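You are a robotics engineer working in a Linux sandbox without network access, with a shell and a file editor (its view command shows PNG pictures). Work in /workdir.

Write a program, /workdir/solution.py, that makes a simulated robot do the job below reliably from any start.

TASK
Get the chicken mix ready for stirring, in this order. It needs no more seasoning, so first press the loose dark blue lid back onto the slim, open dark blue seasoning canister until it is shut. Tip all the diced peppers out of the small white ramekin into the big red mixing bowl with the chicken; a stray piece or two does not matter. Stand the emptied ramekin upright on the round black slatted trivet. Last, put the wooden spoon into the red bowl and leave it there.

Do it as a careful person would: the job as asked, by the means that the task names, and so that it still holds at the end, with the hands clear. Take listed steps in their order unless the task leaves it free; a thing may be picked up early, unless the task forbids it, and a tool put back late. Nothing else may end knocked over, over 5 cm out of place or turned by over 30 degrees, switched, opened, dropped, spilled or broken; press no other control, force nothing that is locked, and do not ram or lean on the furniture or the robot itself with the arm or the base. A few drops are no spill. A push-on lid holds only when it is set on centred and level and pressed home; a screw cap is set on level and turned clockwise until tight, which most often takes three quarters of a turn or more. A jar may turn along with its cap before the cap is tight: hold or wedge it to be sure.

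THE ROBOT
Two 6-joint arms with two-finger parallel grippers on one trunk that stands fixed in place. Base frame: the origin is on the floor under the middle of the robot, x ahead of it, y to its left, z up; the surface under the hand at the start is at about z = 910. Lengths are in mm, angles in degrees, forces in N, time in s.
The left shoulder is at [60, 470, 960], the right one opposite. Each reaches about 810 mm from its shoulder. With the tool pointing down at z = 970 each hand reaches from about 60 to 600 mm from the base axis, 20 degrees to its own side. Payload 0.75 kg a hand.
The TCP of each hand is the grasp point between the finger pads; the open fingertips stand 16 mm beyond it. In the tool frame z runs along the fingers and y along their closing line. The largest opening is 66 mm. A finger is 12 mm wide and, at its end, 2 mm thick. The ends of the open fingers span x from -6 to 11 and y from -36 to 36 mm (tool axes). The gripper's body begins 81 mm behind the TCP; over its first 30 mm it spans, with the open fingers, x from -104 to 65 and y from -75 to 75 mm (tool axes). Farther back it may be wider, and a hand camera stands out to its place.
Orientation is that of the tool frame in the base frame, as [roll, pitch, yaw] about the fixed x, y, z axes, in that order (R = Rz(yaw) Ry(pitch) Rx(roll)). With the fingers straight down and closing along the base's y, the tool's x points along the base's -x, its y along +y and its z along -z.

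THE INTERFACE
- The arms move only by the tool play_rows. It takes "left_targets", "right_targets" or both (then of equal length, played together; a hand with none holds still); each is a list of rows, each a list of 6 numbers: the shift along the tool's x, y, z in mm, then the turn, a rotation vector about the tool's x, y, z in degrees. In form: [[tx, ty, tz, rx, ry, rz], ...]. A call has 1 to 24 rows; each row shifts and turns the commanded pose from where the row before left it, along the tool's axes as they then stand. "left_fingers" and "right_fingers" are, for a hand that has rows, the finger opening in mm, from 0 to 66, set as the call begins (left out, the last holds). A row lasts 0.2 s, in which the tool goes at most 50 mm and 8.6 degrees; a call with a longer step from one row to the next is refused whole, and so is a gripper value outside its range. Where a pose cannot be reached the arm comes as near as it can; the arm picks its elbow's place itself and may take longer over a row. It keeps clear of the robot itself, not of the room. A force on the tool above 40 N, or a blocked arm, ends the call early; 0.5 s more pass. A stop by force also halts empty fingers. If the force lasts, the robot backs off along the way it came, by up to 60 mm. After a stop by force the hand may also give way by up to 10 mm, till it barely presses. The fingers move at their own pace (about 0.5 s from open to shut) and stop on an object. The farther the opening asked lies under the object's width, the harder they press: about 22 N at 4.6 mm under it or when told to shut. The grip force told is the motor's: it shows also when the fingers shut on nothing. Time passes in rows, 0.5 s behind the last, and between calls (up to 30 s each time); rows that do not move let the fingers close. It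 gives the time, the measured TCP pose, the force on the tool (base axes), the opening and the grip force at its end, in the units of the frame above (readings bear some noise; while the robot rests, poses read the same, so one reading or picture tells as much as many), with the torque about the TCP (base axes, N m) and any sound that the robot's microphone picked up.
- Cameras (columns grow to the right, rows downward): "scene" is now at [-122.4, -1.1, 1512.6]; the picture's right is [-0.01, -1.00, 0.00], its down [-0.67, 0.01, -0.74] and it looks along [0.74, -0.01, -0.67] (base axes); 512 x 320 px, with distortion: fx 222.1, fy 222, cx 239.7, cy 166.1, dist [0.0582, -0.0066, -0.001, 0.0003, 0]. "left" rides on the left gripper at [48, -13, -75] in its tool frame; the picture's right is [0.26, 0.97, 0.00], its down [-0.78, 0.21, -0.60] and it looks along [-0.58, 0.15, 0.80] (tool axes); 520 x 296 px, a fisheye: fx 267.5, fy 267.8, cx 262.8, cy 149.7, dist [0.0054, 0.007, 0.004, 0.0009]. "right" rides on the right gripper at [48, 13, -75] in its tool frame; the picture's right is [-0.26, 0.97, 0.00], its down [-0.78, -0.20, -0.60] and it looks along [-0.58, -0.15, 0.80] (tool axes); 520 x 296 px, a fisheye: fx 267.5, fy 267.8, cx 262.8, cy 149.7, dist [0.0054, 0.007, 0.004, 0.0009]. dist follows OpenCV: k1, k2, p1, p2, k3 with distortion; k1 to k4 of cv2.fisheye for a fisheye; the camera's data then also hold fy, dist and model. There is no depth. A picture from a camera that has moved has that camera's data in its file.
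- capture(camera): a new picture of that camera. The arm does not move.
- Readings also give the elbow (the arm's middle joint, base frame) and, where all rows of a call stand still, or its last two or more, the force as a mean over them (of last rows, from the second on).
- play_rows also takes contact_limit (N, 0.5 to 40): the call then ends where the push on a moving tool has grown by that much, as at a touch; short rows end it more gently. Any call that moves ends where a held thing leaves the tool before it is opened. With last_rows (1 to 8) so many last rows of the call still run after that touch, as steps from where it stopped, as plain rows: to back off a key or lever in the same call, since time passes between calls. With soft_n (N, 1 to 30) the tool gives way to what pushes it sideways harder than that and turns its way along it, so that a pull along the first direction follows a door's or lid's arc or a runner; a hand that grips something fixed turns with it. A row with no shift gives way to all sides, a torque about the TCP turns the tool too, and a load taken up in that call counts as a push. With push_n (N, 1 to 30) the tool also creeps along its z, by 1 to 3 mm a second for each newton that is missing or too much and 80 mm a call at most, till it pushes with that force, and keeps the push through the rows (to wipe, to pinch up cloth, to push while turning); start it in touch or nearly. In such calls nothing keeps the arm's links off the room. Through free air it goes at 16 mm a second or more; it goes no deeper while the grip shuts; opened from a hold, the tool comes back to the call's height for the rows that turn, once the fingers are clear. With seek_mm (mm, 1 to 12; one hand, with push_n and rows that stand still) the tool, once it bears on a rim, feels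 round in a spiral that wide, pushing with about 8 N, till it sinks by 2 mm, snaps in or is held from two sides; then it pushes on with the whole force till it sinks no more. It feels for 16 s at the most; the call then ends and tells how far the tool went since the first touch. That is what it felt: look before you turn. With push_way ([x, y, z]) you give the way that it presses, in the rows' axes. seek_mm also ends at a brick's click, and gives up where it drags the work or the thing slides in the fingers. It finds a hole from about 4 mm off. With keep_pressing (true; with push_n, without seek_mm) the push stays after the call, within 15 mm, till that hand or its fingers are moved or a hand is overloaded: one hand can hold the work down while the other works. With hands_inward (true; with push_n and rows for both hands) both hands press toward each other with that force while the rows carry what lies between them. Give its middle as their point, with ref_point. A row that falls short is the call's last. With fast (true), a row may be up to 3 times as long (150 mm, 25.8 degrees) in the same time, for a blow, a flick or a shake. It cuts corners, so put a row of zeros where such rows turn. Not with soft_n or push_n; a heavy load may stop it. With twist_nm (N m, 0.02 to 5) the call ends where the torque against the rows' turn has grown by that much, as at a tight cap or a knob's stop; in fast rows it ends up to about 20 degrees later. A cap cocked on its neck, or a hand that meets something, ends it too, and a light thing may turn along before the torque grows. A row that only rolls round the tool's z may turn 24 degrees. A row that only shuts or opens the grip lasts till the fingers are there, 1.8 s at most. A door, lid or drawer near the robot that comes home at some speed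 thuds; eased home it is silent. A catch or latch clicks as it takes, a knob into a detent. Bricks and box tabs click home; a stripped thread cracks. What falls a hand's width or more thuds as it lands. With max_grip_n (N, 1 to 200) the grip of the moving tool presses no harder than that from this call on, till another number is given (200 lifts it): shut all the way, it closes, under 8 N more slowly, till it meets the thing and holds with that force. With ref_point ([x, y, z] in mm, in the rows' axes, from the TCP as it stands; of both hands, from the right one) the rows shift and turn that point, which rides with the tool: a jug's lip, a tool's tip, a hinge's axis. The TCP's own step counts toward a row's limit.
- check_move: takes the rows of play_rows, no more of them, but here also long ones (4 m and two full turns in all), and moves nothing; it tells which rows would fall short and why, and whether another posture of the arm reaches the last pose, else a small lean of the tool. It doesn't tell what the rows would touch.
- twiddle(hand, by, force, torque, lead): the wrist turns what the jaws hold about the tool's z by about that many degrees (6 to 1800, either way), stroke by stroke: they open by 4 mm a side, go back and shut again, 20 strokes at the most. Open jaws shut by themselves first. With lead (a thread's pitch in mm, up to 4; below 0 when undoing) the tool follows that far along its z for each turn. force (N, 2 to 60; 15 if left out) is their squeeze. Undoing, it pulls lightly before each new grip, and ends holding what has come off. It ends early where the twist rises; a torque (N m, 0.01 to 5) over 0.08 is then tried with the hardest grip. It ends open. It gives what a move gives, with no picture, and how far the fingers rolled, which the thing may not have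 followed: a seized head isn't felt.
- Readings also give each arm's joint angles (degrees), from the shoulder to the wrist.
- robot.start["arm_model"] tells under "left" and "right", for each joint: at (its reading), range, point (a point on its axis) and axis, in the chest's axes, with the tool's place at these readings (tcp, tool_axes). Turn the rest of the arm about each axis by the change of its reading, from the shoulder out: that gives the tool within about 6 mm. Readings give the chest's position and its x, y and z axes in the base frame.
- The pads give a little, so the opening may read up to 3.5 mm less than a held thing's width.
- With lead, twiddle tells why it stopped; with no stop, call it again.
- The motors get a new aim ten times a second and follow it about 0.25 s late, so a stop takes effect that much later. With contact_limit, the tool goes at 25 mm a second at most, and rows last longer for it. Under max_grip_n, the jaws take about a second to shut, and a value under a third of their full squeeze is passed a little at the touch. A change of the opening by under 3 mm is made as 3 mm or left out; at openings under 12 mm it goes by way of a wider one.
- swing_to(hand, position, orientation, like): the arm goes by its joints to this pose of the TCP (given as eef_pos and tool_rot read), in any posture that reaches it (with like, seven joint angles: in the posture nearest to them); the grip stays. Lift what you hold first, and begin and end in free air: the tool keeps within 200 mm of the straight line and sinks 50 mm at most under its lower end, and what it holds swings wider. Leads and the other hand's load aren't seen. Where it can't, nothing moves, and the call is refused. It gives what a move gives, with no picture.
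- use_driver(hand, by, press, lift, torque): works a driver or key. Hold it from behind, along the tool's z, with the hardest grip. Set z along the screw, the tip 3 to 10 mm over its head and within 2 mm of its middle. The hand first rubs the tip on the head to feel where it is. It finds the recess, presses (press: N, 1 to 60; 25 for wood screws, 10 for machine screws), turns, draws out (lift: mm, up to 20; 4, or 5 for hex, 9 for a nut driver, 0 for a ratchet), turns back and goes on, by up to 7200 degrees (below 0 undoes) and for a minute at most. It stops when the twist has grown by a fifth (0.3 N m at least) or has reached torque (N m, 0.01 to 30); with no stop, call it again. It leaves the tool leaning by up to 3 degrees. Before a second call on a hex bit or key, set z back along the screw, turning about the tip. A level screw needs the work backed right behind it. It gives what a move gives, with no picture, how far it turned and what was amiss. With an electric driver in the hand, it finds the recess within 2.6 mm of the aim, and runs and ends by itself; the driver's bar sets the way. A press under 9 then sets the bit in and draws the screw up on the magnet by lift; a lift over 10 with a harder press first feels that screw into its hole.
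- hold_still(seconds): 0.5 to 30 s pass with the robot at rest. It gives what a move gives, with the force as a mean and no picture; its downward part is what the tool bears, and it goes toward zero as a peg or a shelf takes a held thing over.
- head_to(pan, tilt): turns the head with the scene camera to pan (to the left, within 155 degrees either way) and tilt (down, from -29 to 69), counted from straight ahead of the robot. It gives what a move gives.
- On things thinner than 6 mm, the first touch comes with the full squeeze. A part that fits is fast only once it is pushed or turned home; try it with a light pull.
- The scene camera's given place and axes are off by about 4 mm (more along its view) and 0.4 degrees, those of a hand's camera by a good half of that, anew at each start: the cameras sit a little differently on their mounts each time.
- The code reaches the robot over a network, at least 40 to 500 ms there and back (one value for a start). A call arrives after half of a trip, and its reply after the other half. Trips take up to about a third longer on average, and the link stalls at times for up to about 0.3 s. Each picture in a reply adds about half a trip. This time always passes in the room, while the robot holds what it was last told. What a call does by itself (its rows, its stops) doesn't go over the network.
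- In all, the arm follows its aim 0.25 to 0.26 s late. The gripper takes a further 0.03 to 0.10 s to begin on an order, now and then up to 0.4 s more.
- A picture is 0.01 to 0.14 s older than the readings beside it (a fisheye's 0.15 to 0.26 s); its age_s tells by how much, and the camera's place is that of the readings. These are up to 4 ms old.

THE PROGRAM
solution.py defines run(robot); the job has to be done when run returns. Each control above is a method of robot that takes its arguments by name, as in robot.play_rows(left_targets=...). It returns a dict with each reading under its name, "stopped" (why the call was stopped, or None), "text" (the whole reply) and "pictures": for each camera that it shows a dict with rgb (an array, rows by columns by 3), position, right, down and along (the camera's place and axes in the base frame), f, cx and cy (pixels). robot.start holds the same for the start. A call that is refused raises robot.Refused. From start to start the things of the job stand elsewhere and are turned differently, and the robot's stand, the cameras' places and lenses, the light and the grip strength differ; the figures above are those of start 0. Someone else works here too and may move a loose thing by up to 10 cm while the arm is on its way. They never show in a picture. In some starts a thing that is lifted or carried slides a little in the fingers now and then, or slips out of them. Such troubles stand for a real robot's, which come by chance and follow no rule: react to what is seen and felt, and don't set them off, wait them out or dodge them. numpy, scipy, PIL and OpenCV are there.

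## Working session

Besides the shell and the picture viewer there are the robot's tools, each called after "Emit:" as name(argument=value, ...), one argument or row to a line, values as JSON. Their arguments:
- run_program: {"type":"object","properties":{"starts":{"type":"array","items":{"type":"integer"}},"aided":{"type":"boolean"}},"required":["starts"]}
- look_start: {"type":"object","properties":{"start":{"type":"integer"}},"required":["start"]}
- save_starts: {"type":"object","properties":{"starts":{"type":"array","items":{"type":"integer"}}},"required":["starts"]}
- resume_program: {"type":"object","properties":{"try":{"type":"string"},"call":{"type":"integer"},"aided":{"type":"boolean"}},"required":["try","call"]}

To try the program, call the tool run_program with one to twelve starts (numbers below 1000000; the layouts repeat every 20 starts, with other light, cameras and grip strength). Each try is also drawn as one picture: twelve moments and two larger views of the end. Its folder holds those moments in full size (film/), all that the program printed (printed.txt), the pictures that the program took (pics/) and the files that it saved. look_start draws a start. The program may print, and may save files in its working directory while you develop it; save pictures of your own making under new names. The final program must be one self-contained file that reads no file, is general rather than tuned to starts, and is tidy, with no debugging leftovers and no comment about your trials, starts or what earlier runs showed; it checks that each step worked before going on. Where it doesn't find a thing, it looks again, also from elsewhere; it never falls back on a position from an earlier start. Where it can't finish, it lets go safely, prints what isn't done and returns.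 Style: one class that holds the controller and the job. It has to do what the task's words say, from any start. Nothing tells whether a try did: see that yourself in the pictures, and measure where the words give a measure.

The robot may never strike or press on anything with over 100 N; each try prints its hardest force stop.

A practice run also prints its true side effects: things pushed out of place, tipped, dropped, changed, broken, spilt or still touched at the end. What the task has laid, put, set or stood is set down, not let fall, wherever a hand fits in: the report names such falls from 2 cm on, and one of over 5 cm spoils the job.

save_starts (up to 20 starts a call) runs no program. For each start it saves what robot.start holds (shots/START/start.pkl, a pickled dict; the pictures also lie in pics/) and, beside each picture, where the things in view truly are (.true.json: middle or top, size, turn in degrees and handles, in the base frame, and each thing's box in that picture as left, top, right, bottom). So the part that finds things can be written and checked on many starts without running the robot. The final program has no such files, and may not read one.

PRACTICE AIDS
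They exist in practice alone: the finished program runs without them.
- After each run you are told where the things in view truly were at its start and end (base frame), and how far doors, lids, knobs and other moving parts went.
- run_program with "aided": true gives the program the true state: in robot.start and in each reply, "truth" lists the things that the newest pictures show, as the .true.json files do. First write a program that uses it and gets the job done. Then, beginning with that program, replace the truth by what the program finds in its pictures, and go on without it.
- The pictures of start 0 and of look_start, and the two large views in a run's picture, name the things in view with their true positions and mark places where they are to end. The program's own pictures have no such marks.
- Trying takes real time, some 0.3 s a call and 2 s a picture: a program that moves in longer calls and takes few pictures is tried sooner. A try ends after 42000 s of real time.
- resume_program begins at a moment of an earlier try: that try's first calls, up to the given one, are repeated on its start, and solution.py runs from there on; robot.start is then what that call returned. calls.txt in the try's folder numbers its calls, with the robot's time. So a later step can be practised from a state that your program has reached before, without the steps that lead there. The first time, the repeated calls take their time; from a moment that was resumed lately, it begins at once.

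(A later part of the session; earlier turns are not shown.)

```bash
cd /workdir/dev; cat p3_job.py p9_run.py
```

```text
    # ---------------------------------------------------------------- finding things

    def survey(self, *names):
        """Finds things with the head's camera, turning the head and clearing the hands away if need be."""
        missing = list(names)
        for head in (None, (0, 45), (-30, 50), (30, 50), (0, 62), (0, 40)):
            if head:
                for hand in self.arm:
                    if not self.arm[hand].load:
                        self.park(hand)
                self.call("head_to", pan=head[0], tilt=head[1])
            view = self.look("scene")
            for name in tuple(missing):
                found = self.spot(view, name, self.at[name] * (1, 1, 0) + WORKTOP * Z, 150) if name in self.at else None
                found = found or self.spot(view, name, np.array([300.0, 0.0, WORKTOP]), 700)
                if found:
                    self.note(name, found)
                    self.surveyed[name] = found.pos
                    missing.remove(name)
            if not missing:
                return view
        raise RuntimeError("can't see the " + " or the ".join(missing))

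    def has_moved(self, name):
        """Whether the head's camera, looking past the arm, shows a big thing away from its last place."""
        found = self.spot(self.look("scene"), name, self.at[name], 130)
        if found and np.linalg.norm(found.pos - self.at[name]) > 22:
            self.note(name, found)
            return True
        return False

    def note(self, name, found):
        self.at[name] = found.pos
        if name == "spoon":
            self.spoon_axes = found.rot
        if name == "lidded canister":
            self.at["canister"] = found.pos

    def best_fit(self, view, name, starts, spread):
        """The fit of a thing's outline that matches best, from these poses."""
        best = None
        for start, reaches in product(starts, ((10, 5, 3, 2), (20, 12, 6, 3, 2))):
            found = self.fit(view, lambda eye: self.outline(name, eye), *start, spread, reaches)
            best = found if not best or found.match > best.match else best
            if best.match > 0.9:
                break
        return best

    def sight(self, hand, name, search=0.0, view=None, least=0.6):
        """Measures a thing with a hand's camera, searching that far about its last place; gives how far it was off.

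        The things stand level on the worktop, so what the picture says to the contrary goes to correct the arm."""
        view = view or self.look(hand)
        rim = (10.0 if name == "spoon" else SIZE[name][1]) * Z
        starts = [(self.at[name] + rim, self.spoon_axes if name == "spoon" else np.eye(3))]
        seen = search and self.spot(view, name, self.at[name], search)
        if seen:
            starts += [(view.pos + far * (seen.pos + rim - view.pos), seen.rot) for far in (1.0, 1.15, 0.87)]
        shift, tilt = (10.0, 8.0 if name == "lidded canister" else 3.0) if search else (2.5, 1.0)
        found = self.best_fit(view, name, starts, [shift, shift, shift, tilt, tilt, 5.0 if name == "spoon" else 0.01])
        if found.match < least:
            raise RuntimeError("the %s can't be made out" % name)
        pos, rot = self.pose(hand)
        point, axes = rot.T @ (found.pos - pos), rot.T @ found.rot
        if name in ("lid", "canister", "ramekin") and search:
            self.calibrate(hand, point, axes[:, 2], self.surveyed[name] + rim, (12.0, 12.0, 2.5, 1.0, 1.0))
            pos, rot = self.pose(hand)
        found.pos, found.rot = pos + rot @ point - rim, rot @ axes
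        off = np.linalg.norm(found.pos - self.at[name])
        self.note(name, found)
        return off

    # ---------------------------------------------------------------- holding things

    def hand_for(self, name):
        return "left" if self.at[name][1] > 0 else "right"

    def take_up(self, hand, name, opening, play, rim, axes=np.eye(3)):
        """Notes how a thing sits in the hand that has just shut on it, how it may swing there, and the opening that frees it."""
        pos, rot = self.pose(hand)
        self.arm[hand].load = SimpleNamespace(name=name, opening=opening, play=play, taken_at=(pos, rot), pos=rot.T @ (rim - pos), rot=rot.T @ axes)
        if not self.holds(hand):
            raise RuntimeError("the fingers have missed the %s" % name)

    def holds(self, hand):
        return bool(self.arm[hand].load) and self.now[hand + "_width"] > 1.0 and self.now[hand + "_finger_force"] > 3.0

    def check_load(self, hand, spread=3.0):
        """Looks how the held thing sits in the fingers now."""
        load, view = self.arm[hand].load, self.look(hand)
        if not self.holds(hand):
            raise RuntimeError("the %s has slipped" % load.name)
        pos, rot = self.pose(hand)
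        swings = [rot @ turn(load.play, times) for times in (0, 1, -1, 2, -2)]
        starts = [(pos + rot @ TIP + swing @ (load.pos - TIP), swing @ load.rot) for swing in swings]
        found = self.best_fit(view, load.name, starts, [spread] * 5 + [spread if load.name == "spoon" else 0.01])
        if found.match > 0.5:
            load.pos, load.rot = rot.T @ (found.pos - pos), rot.T @ found.rot
        return view

    def let_go(self, hand):
        """Opens the fingers and draws them away from the thing."""
        load, self.arm[hand].load = self.arm[hand].load, None
        self.grip(hand, load.opening)
        if self.now[hand + "_finger_force"] > 2.0:
            # The gripper leaves out very small changes, so the opening is asked for again from farther in.
            self.grip(hand, self.now[hand + "_width"] - 3.5)
            self.grip(hand, load.opening)
        pos, rot = self.pose(hand)
        if load.name == "lid":
            ahead = unit(rot[:, 2] * (1, 1, 0))
            self.move(hand, (pos + 5 * ahead, rot), (pos + 8 * ahead + 14 * Z, rot), step=3)
        else:
            self.move(hand, (pos + 40 * Z, rot), step=8)

    def put_back(self, hand):
        """Sets what the hand still holds down where it came from."""
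        load = self.arm[hand].load
        if self.holds(hand):
            pos, rot = load.taken_at
            if np.linalg.norm((self.pose(hand)[0] - pos)[:2]) > 15:
                self.rise(hand, 1090.0, step=15)
                self.move(hand, self.above(hand, pos, rot, 1090.0), step=20)
            self.move(hand, (pos + 12 * Z, rot), step=15)
            self.move(hand, (pos + Z, rot), step=3)
        self.let_go(hand)

    # ---------------------------------------------------------------- the lid
    # The lid is wider than the jaws open, so it is slid part way over the worktop's edge and taken by its faces.

    @staticmethod
    def raking(centre, heading, lean, ahead, up):
        """The pose that has the fingertips so far beyond and above a point, to pull it against the heading."""
        rot = leaning(heading, lean)
        return centre + ahead * flat(heading) + up * Z - rot @ HEEL, rot

    @staticmethod
    def edgewise(hand, tips, heading, pitch):
        """The pose with the fingers nearly level, one above the other, and the camera on the upper side."""
        rot = leaning(heading, 90.0 - pitch, 90.0 if hand == "right" else -90.0)
        return tips - rot @ TIP, rot

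    def put_lid_on(self):
        for _ in range(6):
            self.clear_hands()
            self.survey("canister", "bowl")
            hand, inside = self.hand_for("canister"), self.lid_inside()
            inward = abs(self.arm[hand].shoulder[1] - self.at["lid"][1])
            if inside < 22 and 210 < inward < 400:
                self.take_lid(hand)
                return self.set_lid(hand)
            self.pull_lid(hand, inside, 17 if inside < 60 and 210 < inward < 400 else 38)
        raise RuntimeError("the lid won't come to the worktop's edge")

    def lid_inside(self):
        """How far the lid's middle lies behind the worktop's front edge, the last steep rise in brightness before it."""
        view = self.survey("lid")
        lid = self.at["lid"] = self.best_fit(view, "lid", [(self.at["lid"] + 7 * Z, np.eye(3))], [3, 3] + [0.01] * 4).pos - 7 * Z
        steps, sides = np.arange(170.0 - lid[0], 25.0), np.r_[-120:-44:5, 45:121:5]
        light = -self.sample(self.shade(view, "darkness"), self.project(view, lid + steps[:, None, None] * X + sides[:, None] * Y))
        rise = gaussian_filter1d(np.median(np.log(light + 0.02), axis=1), 2.0, order=1)
        steep = np.flatnonzero(rise > 0.02)
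        if not len(steep):
            raise RuntimeError("can't see the worktop's edge")
        steep = steep[steep > steep[-1] - 12]
        inside = -steps[steep[rise[steep].argmax()]]
        self.edge = lid[0] - inside
        return inside

    def pull_lid(self, hand, inside, wanted):
        """Pulls the lid with the open fingers until it is as far inside the edge as wanted, where the hand can get at it."""
        lid, shoulder, options = self.at["lid"], self.arm[hand].shoulder[1], []
        for inward, offset, lean in product((*range(240, 381, 35), abs(shoulder - lid[1])), range(-24, 25, 12), (0, 12, 24)):
            shift = np.array([wanted - inside, shoulder - np.sign(shoulder) * np.clip(inward, 220, 390) - lid[1], 0.0])
            heading = heading_of(-shift) + offset
            poses = [self.raking(lid + part * shift, heading, lean, 32, 0) for part in np.linspace(0, 1, 8)]
            cost = 0.05 * np.linalg.norm(shift) + 0.3 * abs(offset) + 0.1 * lean + 20 * (inward < 235)
            options.append((cost, (shift, heading, lean), [self.raking(lid, heading, lean, -10 - lean, 60), *poses]))
        (shift, heading, lean), q = self.choose(hand, options)

        def at(part, ahead, up):
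            return self.raking(self.at["lid"] + part * shift, heading, lean, ahead, up)

        self.travel(hand, *at(0, -10 - lean, 60), q, fingers=44)
        if self.sight(hand, "lid", 130) < 22:
            self.move(hand, at(0, 38, 25), at(0, 38, 10))
            self.move(hand, at(0, 38, 0), step=4)
            self.move(hand, at(0, 29, -1), at(1, 29, -1), step=4 + 0.04 * np.linalg.norm(shift))
            self.move(hand, at(1, 35, 3), at(1, 35, 25), step=10)
            self.at["lid"] = self.at["lid"] + shift

    def take_lid(self, hand):
        side = -np.sign(self.arm[hand].shoulder[1])

        def at(back, up, aside):
            return self.edgewise(hand, self.at["lid"] + turn(Z, -12 * side) @ (-back, aside * side, 3.5 + up), -12 * side, 14.0)

        _, q = self.choose(hand, [(0, None, [at(75, 35, 0), at(20, 0, 0)])])
        self.travel(hand, *at(75, 35, 0), q, fingers=66)
        self.sight(hand, "lid", 80)
        if self.at["lid"][0] > self.edge + 34:
            raise RuntimeError("the lid has been moved")
        self.settle(hand, *at(56, 18, 8), 1.5, 1, fingers=36)
        self.sight(hand, "lid", 30)
        self.settle(hand, *at(44, 0, 7), 1.2, 2, fingers=24)
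        self.sight(hand, "lid")
        self.settle(hand, *at(24, 0, 7), 1.0, 2, step=6)
        self.grip(hand, 0)
        pos, rot = self.pose(hand)
        tilt, tips = turn(rot[:, 0], 16.0 * side), pos + rot @ TIP
        centre = tilt @ ((self.at["lid"] - tips) * (1, 1, 0) + self.now[hand + "_width"] / 2 * Z)
        self.take_up(hand, "lid", 14, 4 * X, tips + centre, tilt)

    def set_lid(self, hand):
        """Lays the lid on the canister's rim, short of the middle so that the lower finger stays outside the wall."""
        load = self.arm[hand].load

        def at(back, up):
            rot = self.edgewise(hand, 0.0, heading, 5.0)[1]
            rot = turn(np.degrees(np.cross(rot @ load.rot[:, 2], Z))) @ rot
            short = 35.0 + back - flat(heading) @ rot @ (load.pos - TIP)
            return self.at["canister"] + (110 + up) * Z - short * flat(heading) - rot @ load.pos, rot

        def sight_canister(search):
            view = self.check_load(hand)
            pos, rot = self.pose(hand)
            self.hide(view, pos + (load.pos + np.vstack([rings(0, 35), rings(-7, 35)]) @ load.rot.T) @ rot.T)
            return self.sight(hand, "canister", search, view)

        pos, rot = self.pose(hand)
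        self.move(hand, (pos + 12 * Z, rot), (pos + 40 * X + 22 * Z, rot), step=10)
        self.check_load(hand)
        options = []
        for heading in range(-40, 41, 10):
            options.append((0.2 * abs(heading), heading, [at(20, 55), at(0, 7), at(30, 7)]))
        heading, _ = self.choose(hand, options, self.joints(hand))
        self.move(hand, (pos + 55 * X + 140 * Z, rot), at(20, 55))
        if sight_canister(130) > 12:
            self.move(hand, at(20, 55))
            sight_canister(40)
        self.settle(hand, *at(0, 32), 1.5, 1)
        sight_canister(0)
        self.settle(hand, *at(0, 7), 1.0, 2, step=5)
        self.check_load(hand)
        self.short = self.at["canister"] - at(0, 7)[0] - at(0, 7)[1] @ load.pos
        self.arm[hand].load = None
        self.grip(hand, 46)
        self.look(hand); self.show('open'); log('open', self.short, self.tt('lid'), self.tt('canister'))
        self.move(hand, at(35, 7), step=6)
        self.look(hand); self.show('landed'); log('landed', self.tt('lid'), self.tt('canister'))

    def centre_lid(self):
        """Pushes the canister into the notch between the open fingers, then rights them until they have the lid there too."""
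        self.clear_hands()
        self.survey("lidded canister")
        hand = self.hand_for("canister")

        def at(ahead, up, lean):
            rot = leaning(heading, lean)
            return self.at["canister"] + (113.5 + up) * Z + ahead * flat(heading) - rot @ TOE, rot

        options = []
        for heading in range(-40, 41, 10):
            options.append((0.2 * abs(heading), heading, [at(-20, 55, 30), at(-40, -21, 40), at(0, -21, 40), at(0, -21, 18)]))
        heading, q = self.choose(hand, options)
        short = self.short @ flat(heading) + 2
        self.travel(hand, *at(-20, 55, 30), q, fingers=66)
        self.sight(hand, "lidded canister", 130, least=0.4)
        self.settle(hand, *at(-42, 12, 40), 1.5, 1)
        self.sight(hand, "lidded canister", 30, least=0.4)
        self.move(hand, at(-44, 12, 40), fingers=40, rest=2)
        self.settle(hand, *at(-42, -21, 40), 1.5, 1, step=10)
        self.look(hand); self.show('before'); log('before', self.tt('lid'), self.tt('canister'))
        self.move(hand, at(short - 21, -21, 40), step=3)
        self.look(hand); self.show('pushed'); log('pushed', self.tt('lid'), self.tt('canister'))
        self.move(hand, at(short - 19, -21, 18), step=3, swing=2)
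        self.look(hand); self.show('swept'); log('swept', self.tt('lid'), self.tt('canister'))
        self.move(hand, at(short - 40, -19, 18), step=3)
        self.move(hand, at(short - 40, 20, 18), at(short, 30, 18), fingers=66)
        self.at["lidded canister"] = self.at["canister"] + (short + 5) * flat(heading)
        self.sight(hand, "lidded canister", 30, least=0.4)
        log('centred', self.tt('lid'), self.tt('canister'))
        self.press_lid(hand, heading)

    def press_lid(self, hand, heading):
        def at(up):
            rot = leaning(heading, 18.0)
            return self.at["canister"] + (113.5 + up) * Z - rot @ TIP, rot

        self.settle(hand, *at(10), 1.2, 2, fingers=0, rest=2)
        self.move(hand, at(-1), step=3)
        for force in (10, 16, 21, 25, 29):
            self.press(hand, *at(-1), *np.linspace(force - 5, force, 5))
            if "snap" in self.now["text"] or np.linalg.norm(self.now[hand + "_ft_force"]) > 32:
                break
        snapped = "snap" in self.now["text"]
        self.move(hand, at(22), step=5)
        if not snapped:
            raise RuntimeError("the lid has not snapped home")

    # ---------------------------------------------------------------- the ramekin
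    # It is pinched by its wall, with the hand's camera looking into it, and is tipped by rolling the hand over.

    @staticmethod
    def pinch(foot, heading, side, up=0.0):
        """The pose that pinches the wall of a ramekin standing at 'foot', which then is on that side (left: 1) of the fingers."""
        rot = leaning(heading, 45.0, 180.0)
        return foot + turn(Z, heading) @ (9.0, -46.0 * side, 58.0 - 19.0 + up) - rot @ TIP, rot

    def pouring(self, hand, start, side, rim, axes):
        """The ways to tip a ramekin, whose rim and axes are given in the tool's, over the bowl, from the pose 'start'."""
        bowl, shape = self.at["bowl"], rim + np.vstack([rings(0, 49), rings(-58, 45)]) @ axes.T
        bearing = self.bearing(hand, bowl)
        for short, offset in product((0, 20, 40), range(-90, 91, 15)):
            poses = []
            for part in np.linspace(0, 1, 7):
                rot = leaning(bearing + offset, 45 + 52 * part ** 1.5, 180 * (1 - side * part))
                height = WORKTOP + 112 - min((BODY @ rot.T)[:, 2].min() - 21, (shape @ rot.T)[:, 2].min() - 30 * (1 - 2 * part))
                poses.append(((bowl - short * flat(bearing) - rot @ rim) * (1, 1, 0) + height * Z, rot))
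            yield 0.5 * short + 0.1 * abs(offset), poses, [self.above(hand, *start, poses[0][0][2]), *poses]

    def standing(self, hand, start, rim, axes):
        """The ways to stand a held ramekin on the trivet, from the pose 'start'."""
        level = turn(np.degrees(np.cross(start[1] @ axes[:, 2], Z))) @ start[1]
        for yaw in range(-120, 121, 15):
            rot = turn(Z, yaw) @ level
            pos = self.at["trivet"] + (18 + 58) * Z - rot @ rim
            outward = abs((pos - TOOL_LENGTH * rot[:, 2])[1]) - abs(self.arm[hand].shoulder[1])
            yield 0.1 * abs(yaw) + 0.3 * max(outward, 0), (pos, rot), [(pos * (1, 1, 0) + start[0][2] * Z, rot), (pos, rot)]

    def take_ramekin(self):
        self.clear_hands()
        self.survey("ramekin", "bowl", "trivet")
        hand = self.hand_for("ramekin")
        foot, options = self.at["ramekin"], []
        for offset, side in product(range(-100, 101, 10), (1, -1)):
            heading = self.bearing(hand, foot) + offset
            options.append((0.1 * abs(offset), (heading, side), [self.pinch(foot, heading, side, up) for up in (70, 0)]))
        for (heading, side), q in self.ways(hand, options):
            pos, rot = self.pinch(foot, heading, side)
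            held = rot.T @ (foot + 58 * Z - pos), rot.T
            if any(self.ways(hand, self.pouring(hand, (pos, rot), side, *held), q)):
                break
        else:
            raise RuntimeError("no grip on the ramekin would let it be tipped")
        self.travel(hand, *self.pinch(foot, heading, side, 70), q, fingers=18)
        self.sight(hand, "ramekin", 130)
        self.settle(hand, *self.pinch(self.at["ramekin"], heading, side, 33), 1.5, 1)
        self.sight(hand, "ramekin", 40)
        self.settle(hand, *self.pinch(self.at["ramekin"], heading, side, 25), 1.0, 2)
        self.move(hand, self.pinch(self.at["ramekin"], heading, side), step=5)
        self.grip(hand, 0)
        self.take_up(hand, "ramekin", 18, 10 * Y, self.at["ramekin"] + 58 * Z)
        self.side = side
        self.move(hand, self.pinch(self.at["ramekin"], heading, side, 20), step=5)
        self.check_load(hand, 5.0)

    def peppers_left(self, hand):
        """The share of the ramekin's inside that still has the colour of peppers."""
        view, load = self.check_load(hand), self.arm[hand].load
        pos, rot = self.pose(hand)
        inside = np.vstack([circle(radius, 0.0, np.arange(0, 360, 100 / radius)) for radius in np.arange(1, 43, 1.7)])
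        pixels = self.project(view, pos + (load.pos + inside @ load.rot.T) @ rot.T)
        seen = self.sample(view.free, pixels, "constant") > 0.9
        return (self.sample(self.shade(view, "pepper"), pixels)[seen] > 0.6).mean()

    def tip_peppers(self):
        self.take_ramekin()
        hand = self.hand_for("ramekin")
        load = self.arm[hand].load
        self.rise(hand, 1100.0, step=15)
        self.survey("bowl")
        for _ in range(3):
            poses, _ = self.choose(hand, self.pouring(hand, self.pose(hand), self.side, load.pos, load.rot), self.joints(hand))
            self.move(hand, self.above(hand, *self.pose(hand), poses[0][0][2]), poses[0], step=20, swing=4)
            if not self.has_moved("bowl"):
                break
        self.check_load(hand)
        self.move(hand, *poses[1:], step=12, swing=3.5)
        for _ in range(4):
            if self.peppers_left(hand) < 0.02:
                break
            self.move(hand, *[poses[-2], poses[-1]] * 2, swing=7)
        left = self.peppers_left(hand)
        self.move(hand, *poses[-2::-1], step=20)
        if left > 0.05:
            raise RuntimeError("peppers are still in the ramekin")

    def stand_ramekin(self):
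        hand = self.hand_for("ramekin")
        if not self.arm[hand].load:
            self.take_ramekin()
            self.rise(hand, 1100.0, step=15)
        load = self.arm[hand].load
        self.check_load(hand)
        self.survey("trivet")
        for _ in range(3):
            (pos, rot), _ = self.choose(hand, self.standing(hand, self.pose(hand), load.pos, load.rot), self.joints(hand))
            self.move(hand, self.above(hand, pos, rot, self.pose(hand)[0][2]), step=25)
            if not self.has_moved("trivet"):
                break
        self.move(hand, (pos + 25 * Z, rot), step=20)
        self.check_load(hand)
        rot = turn(np.degrees(np.cross(rot @ load.rot[:, 2], Z))) @ rot
        self.lower(hand, self.at["trivet"] + (18 + 58) * Z - rot @ load.pos, rot, 12.0)
        self.at["ramekin"] = self.pose(hand)[0] + rot @ load.pos - 58 * Z
        self.let_go(hand)
        if self.sight(hand, "ramekin") > 20:
            raise RuntimeError("the ramekin doesn't stand where it was set")

    # ---------------------------------------------------------------- the spoon

    def spoon_grip(self, along, flip, lean, roll, up=0.0):
        """The pose that holds the handle so far from the head, leaning along the handle and rolled about it."""
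        axes = turn(Z, heading_of(self.spoon_axes[:, 0]))
        rot = axes @ turn(X, roll) @ leaning(0.0, lean, flip)
        return self.at["spoon"] + axes @ (-along, 0, 10) + (9.0 - TIP[2]) * rot[:, 2] - TIP[0] * rot[:, 0] + up * Z, rot

    def laying(self, hand, start, head, axes):
        """The ways to lay a held spoon with its head on the food and its handle on the bowl's rim."""
        for yaw, roll, past in product(range(0, 360, 15), range(-45, 46, 15), (20, 0)):
            spoon = turn(Z, yaw) @ turn(Y, 20.0) @ turn(X, roll)
            rot = spoon @ axes.T
            pos = self.at["bowl"] + (112 + 6) * Z - 133 * flat(yaw) + (142 + past) * spoon[:, 0] - rot @ head
            cost = 0.4 * abs(roll) - 0.4 * past + 0.03 * np.linalg.norm(turn_between(start[1], rot))
            yield cost, (pos, rot), [self.above(hand, *start, 1080.0), self.above(hand, pos, rot, 1080.0), (pos, rot)]

    def take_spoon(self, hand):
        options = [(0.2 * (grip[0] - 88) + 0.2 * abs(grip[2]) + 0.8 * abs(grip[3]), grip, [self.spoon_grip(*grip, up) for up in (60, 0)])
                   for grip in product((88, 125), (0, 180), range(-30, 46, 15), range(-24, 25, 8))]
        for grip, q in self.ways(hand, options):
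            pos, rot = self.spoon_grip(*grip)
            if any(self.ways(hand, self.laying(hand, (pos, rot), rot.T @ (self.at["spoon"] + 10 * Z - pos), rot.T @ self.spoon_axes), q)):
                break
        else:
            raise RuntimeError("no grip on the spoon would get it to the bowl")
        self.travel(hand, *self.above(hand, *self.spoon_grip(*grip), 1030.0), q, fingers=28)
        self.sight(hand, "spoon", 130)
        self.settle(hand, *self.spoon_grip(*grip, 30), 1.5, 1)
        self.sight(hand, "spoon", 30)
        self.lower(hand, *self.spoon_grip(*grip, 3), 5.0)
        self.grip(hand, 0)
        self.take_up(hand, "spoon", 28, 5 * Y, self.at["spoon"] + 10 * Z, self.spoon_axes)
        self.move(hand, self.spoon_grip(*grip, 30), step=6)
        self.check_load(hand)

    def lay_spoon(self):
        self.clear_hands()
        self.survey("spoon", "bowl", "canister")
        hand = self.hand_for("spoon")
        self.take_spoon(hand)
        load = self.arm[hand].load
        self.rise(hand, 1080.0, step=20)
        self.check_load(hand)
        self.has_moved("bowl")
        for _ in range(3):
            (pos, rot), _ = self.choose(hand, self.laying(hand, self.pose(hand), load.pos, load.rot), self.joints(hand))
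            self.move(hand, self.above(hand, pos, rot, 1090.0), step=25)
            if not self.has_moved("bowl"):
                break
        self.check_load(hand)
        self.lower(hand, pos, rot, 14.0)
        self.let_go(hand)

    # ---------------------------------------------------------------- the job

    def clear_hands(self):
        """Sets down whatever is still held and takes both hands back to where they started."""
        for hand, arm in self.arm.items():
            for _ in range(3):
                try:
                    if arm.load:
                        self.put_back(hand)
                    self.park(hand)
                    break
                except RuntimeError as trouble:
                    print("while clearing the %s hand: %s" % (hand, trouble))

    def attempt(self, words, step):
        """Tries a step up to four times, and tells whether it worked."""
        for _ in range(4):
            try:
                step()
                return True
            except RuntimeError as trouble:
                print("could not %s: %s" % (words, trouble))
                self.clear_hands()
        return False

    def run(self):
        steps = [("set the lid on the canister", self.put_lid_on), ("press the lid shut", self.press_lid),
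                 ("tip the peppers into the bowl", self.tip_peppers), ("stand the ramekin on the trivet", self.stand_ramekin),
                 ("put the spoon into the bowl", self.lay_spoon)]
        while steps and self.attempt(*steps[0]):
            steps.pop(0)
        self.clear_hands()
        print("not done: " + "; ".join(words for words, _ in steps) if steps else "done")
def run(robot):
    Cook(robot).run()
```

```bash
cd /workdir/dev; cat dbg.py; cat mk.sh; for f in e3.py e5.py e7.py off.py g.sh last.sh f.sh; do echo "--- $f"; cat $f; done; ls /workdir /workdir/runs 2>/dev/null | tail -40
```

```text
import pickle, builtins, os, traceback
np.set_printoptions(precision=1, suppress=True, linewidth=220)
_print = builtins.print
def log(*a):
    with open('log.txt', 'a') as f: _print(*a, file=f)
def print(*a): _print(*a); log('PRINT', *a)
def rv(R): return Rotation.from_matrix(R).as_rotvec(degrees=True)
TN = {'lidded canister': 'seasoning canister', 'lid': 'canister lid', 'canister': 'seasoning canister', 'ramekin': 'ramekin', 'bowl': 'mixing bowl', 'trivet': 'trivet', 'spoon': 'wooden spoon'}
class Dbg(Cook):
    n = 0; calls = 0; long = 90; quiet = True
    def __init__(s, robot):
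        s.truth = {}; s.views = []; s.fits = []; s.tnote(robot.start)
        super().__init__(robot); s.fits = []
    def tnote(s, r):
        for t in r.get('truth') or []:
            if isinstance(t, dict) and 'name' in t: s.truth[t['name']] = t
    def T(s, n):
        t = s.truth.get(TN[n])
        if not t: return np.full(3, np.nan)
        c = np.array(t['centre'], float)
        if n == 'spoon': return c + 108.5 * flat(t['yaw']) - 12 * Z
        return c - SIZE[n.split()[-1]][1] / 2 * Z
    def tt(s, n):
        t = s.truth.get(TN[n]); return '%s %s tilt %s yaw %s' % (n, t['centre'], t['tilt'], t['yaw']) if t else ''
    def call(s, name, **a):
        r = super().call(name, **a); s.tnote(r); s.calls += 1
        if r['stopped']: log('   STOP', s.calls, name, r['stopped'][:s.long])
        extra = [l for l in r['text'].split('\n') if not l.startswith(('t:', 'left', 'right', 'chest', 'head ', 'taken', 'truth', 'stop'))]
        if extra: log('   TEXT', s.calls, extra)
        return r
    def view_of(s, picture, pos, rot):
        v = Cook.view_of(picture, pos, rot); v.raw = picture['rgb']; return v
    def look(s, c):
        v = super().look(c); s.views.append((c, v, {k: x for k, x in s.now.items() if k not in ('pictures', 'text', 'truth')}, {h: (a.offsets, a.load and dict(vars(a.load))) for h, a in s.arm.items()}, dict(s.truth), dict(s.at))); s.fits = []; return v
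    def fit(s, view, outline, *a, **k):
        f = super().fit(view, outline, *a, **k)
        pts = np.vstack([p for _, p, _ in outline(f.rot.T @ (view.pos - f.pos))])
        s.fits.append((f.match, s.project(view, f.pos + pts @ f.rot.T), f.pos.copy(), f.rot)); return f
    def spot(s, view, name, near, reach):
        f = super().spot(view, name, near, reach); s.score = f.score if f else 0; s.last = f.pos if f else np.full(3, np.nan); return f
    def show(s, tag):
        v = s.views[-1][1]; im = cv2.resize(v.raw[:, :, ::-1], None, fx=2, fy=2, interpolation=cv2.INTER_CUBIC)
        if s.fits:
            for a in max(s.fits, key=lambda f: f[0])[1]:
                if np.abs(a).max() < 2000: cv2.circle(im, tuple(int(round(k * 2 + .5)) for k in a), 1, (0, 255, 0), -1)
        cv2.imwrite('d%02d_%s.jpg' % (len(s.views) - 1, tag), im)
    def st(s, h, tag=''):
        p, R = s.pose(h)
        log('%-12s c%d t=%.0f' % (tag, s.calls, s.now['t']), 'pos', p, 'lead', s.arm[h].aim[0] - p, 'F', np.array(s.now[h + '_ft_force']), 'w', s.now[h + '_width'], 'g', s.now[h + '_finger_force'], 'q', s.joints(h).round().astype(int))
    def survey(s, *names):
        v = super().survey(*names); log('survey c%d' % s.calls, *['%s %s %s' % (n, s.at[n][:2], (s.at[n] - s.T(n))[:2]) for n in names]); return v
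    def sight(s, hand, name, search=0., view=None, *a, **k):
        s.score = 0; s.fits = []
        try:
            off = super().sight(hand, name, search, view, *a, **k); return off
        finally:
            s.show(name.split()[0]); log(' sight v%d' % (len(s.views) - 1), name, s.at[name], 'err', s.at[name] - s.T(name), 'off', s.arm[hand].offsets, 'score %.2f' % s.score, 'match', '%.2f/%d' % (max([0] + [f[0] for f in s.fits]), len(s.fits)))
    def check_load(s, hand, *a, **k):
        l = s.arm[hand].load
        try: return super().check_load(hand, *a, **k)
        finally:
            s.show('held'); p, R = s.pose(hand)
            log(' load v%d' % (len(s.views) - 1), l.name, l.pos, 'tilt', (R @ l.rot)[:2, 2] * 57.3, 'at', p + R @ l.pos, 'w', s.now[hand + '_width'], 'g', s.now[hand + '_finger_force'], 'match', '%.2f/%d' % (max([0] + [f[0] for f in s.fits]), len(s.fits)), '| true', s.tt(l.name), s.tt('canister') if l.name == 'lid' else '')
    def choose(s, hand, *a, **k):
        c, q = super().choose(hand, *a, **k); log(' choose', c if np.isscalar(c) else '', q.round()); return c, q
    def lower(s, hand, pos, rot, *a):
        c = s.calls; super().lower(hand, pos, rot, *a); log(' lower', s.calls - c, 'calls, end', s.pose(hand)[0] - pos)
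    def peppers_left(s, hand):
        x = super().peppers_left(hand); log(' peppers %.3f' % x); return x
    def has_moved(s, n):
        a = s.at[n]; r = super().has_moved(n); log(' moved', n, r, s.last - a, 'score %.2f' % s.score); return r
    def lid_inside(s):
        i = super().lid_inside(); log(' inside %.1f true %.1f' % (i, s.T('lid')[0] - (s.T('bowl')[0] - 180)), s.at['lid'], 'score %.2f' % s.score, 'match %.2f' % s.fits[-1][0]); return i
    def travel(s, hand, *a, **k):
        super().travel(hand, *a, **k); s.st(hand, ' travel')
    def settle(s, hand, pos, rot, *a, **k):
        c = s.calls; s.first = None; super().settle(hand, pos, rot, *a, **k); s.quiet or log('   settle', s.calls - c, 'first', s.first - pos, 'end', s.pose(hand)[0] - pos)
    def move(s, hand, *p, **k):
        r = super().move(hand, *p, **k); s.first = s.pose(hand)[0]
        if np.linalg.norm(s.first - p[-1][0]) > 4 and not r: log('   move miss', s.first - p[-1][0])
        return r
    def grip(s, hand, o):
        super().grip(hand, o); s.st(hand, ' grip %.0f' % o)
    def press(s, hand, pos, rot, *f):
        super().press(hand, pos, rot, *f); s.st(hand, ' press %d' % f[-1])
    def save(s):
        for c, v, *_ in s.views: v.rgb = None; v.shades = {}; v.free = v.free.astype(np.uint8)
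        pickle.dump((s.robot.start, s.views), open('views.pkl', 'wb'))
def run(robot):
    j = EXP(robot)
    try: j.run()
    except Exception: log(traceback.format_exc()[-700:])
    log('END t=%.0f calls %d' % (j.now['t'], j.calls), *[j.tt(n) for n in list(TN)[1:]]); j.save()
EXP = Dbg
class Resumed:
    """mix-in: carries on from a moment of an earlier try"""
    def __init__(s, robot):
        import types
        start, views = pickle.load(open('/workdir/runs/%s/views.pkl' % s.origin, 'rb'))
        s.real = robot
        super().__init__(types.SimpleNamespace(start=start))
        s.robot = types.SimpleNamespace(start=start, Refused=robot.Refused, **{n: getattr(robot, n) for n in ('play_rows', 'capture', 'swing_to', 'head_to', 'hold_still')})
        s.now.update(robot.start)
        for h, a in s.arm.items(): a.aim = s.reading(h)
#!/bin/sh
# mk.sh [dbg [experiment]] : builds ../solution.py
cd /workdir/dev
if [ -z "$1" ]; then cat p0_head.py p1_arm.py p2_see.py p3_job.py p9_run.py > ../solution.py
else cat p0_head.py p1_arm.py p2_see.py p3_job.py dbg.py $2 > ../solution.py; fi
python3 -m py_compile ../solution.py && rm -rf ../__pycache__
--- e3.py
class EXP(Dbg):
    def run(s):
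        for w, st in (('tip', s.tip_peppers), ('stand', s.stand_ramekin), ('spoon', s.lay_spoon)):
            try: st()
            except RuntimeError as e: log('FAIL', w, e); s.clear_hands()
        s.clear_hands()
--- e5.py
class E(Dbg):
    def run(s):
        s.put_lid_on(); s.centre_lid()
EXP = E
--- e7.py
class E(Resumed, Dbg):
    origin = '044_start0'
    def run(s):
        s.put_lid_on()
    def take_lid(s, hand):
        super().take_lid(hand); pos, rot = s.pose(hand)
        s.move(hand, (pos + 12 * Z, rot), (pos + 40 * X + 22 * Z, rot), step=10); s.check_load(hand); raise RuntimeError('end')
EXP = E
--- off.py
# offline helpers: load a run's views with the current code
import pickle, sys, types, numpy as np
src = ''.join(open('/workdir/dev/' + f).read() for f in ('p0_head.py', 'p1_arm.py', 'p2_see.py', 'p3_job.py'))
exec(src)
np.set_printoptions(precision=1, suppress=True, linewidth=220)
def rv(R): return Rotation.from_matrix(R).as_rotvec(degrees=True)
def load(run):
    start, views = pickle.load(open('/workdir/runs/%s/views.pkl' % run, 'rb'))
    c = Cook(types.SimpleNamespace(start=start))
    out = []
    for cam, v, now, arms, truth, at in views:
        pic = dict(rgb=v.raw, f=v.focus[0], fy=v.focus[1], cx=v.centre[0], cy=v.centre[1], dist=v.dist, model='fisheye' if v.on_hand else 'x')
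        w = Cook.view_of(pic, v.pos, v.rot); w.free = v.free.astype(np.float32); w.raw = v.raw
        out.append(types.SimpleNamespace(cam=cam, view=w, now=now, arms=arms, truth=truth, at=at))
    return c, out
def enter(c, s):
    c.now.update(s.now); c.at = dict(s.at)
    for h, (sk, l) in s.arms.items():
        c.arm[h].offsets = sk; c.arm[h].load = l and types.SimpleNamespace(**l)
--- g.sh
#!/bin/sh
# g.sh from-regex exclude-regex : condensed log from the first line that matches
/workdir/dev/last.sh . 230 | awk -v r="$1" '/^==/{p=0;print} $0~r{p=1} p' | grep -v "choose\|travel\|^  File\|^    \|^Traceback\|^$\|${2:-XXX}" | sed 's/ yaw [-0-9.]*//g; s/\.0\([], ]\)/\1/g; s/  */ /g; s/ ramekin \[.*bowl.*//; s/ w 0 g.*//; s/canister/can/g'
--- last.sh
#!/bin/sh
# last.sh [pattern] : logs of the newest run_program call
cd /workdir; n=$(ls -dt runs/* | head -1 | sed 's/_start.*//')
for r in $(ls -d ${n}_start* | sort -V); do echo "== $r"; grep -E "${1:-.}" $r/log.txt | cut -c1-${2:-230}; done
--- f.sh
#!/bin/sh
/workdir/dev/last.sh . ${2:-200} | grep -v "^survey\|choose\|travel\|^   [ a-ln-z]\|^  File\|^Traceback\|${1:-XXX}" | sed 's/yaw [-0-9.]*//g; s/\.0\([], ]\)/\1/g; s/  */ /g'
030_start4
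030_start5
030_start6
030_start7
031_start0
031_start1
032_start0
033_start0
033_start1
034_start0
035_start0
036_start0
036_start1
037_start0
038_start0
038_start1
039_start0
039_start1
040_start0
040_start1
041_start0
041_start1
042_start0
042_start1
042_start2
042_start5
043_start0
043_start1
043_start2
043_start5
044_start0
044_start1
044_start5
045_start0
045_start1
045_start5
046_start0
046_start1
046_start5
047_start0
```

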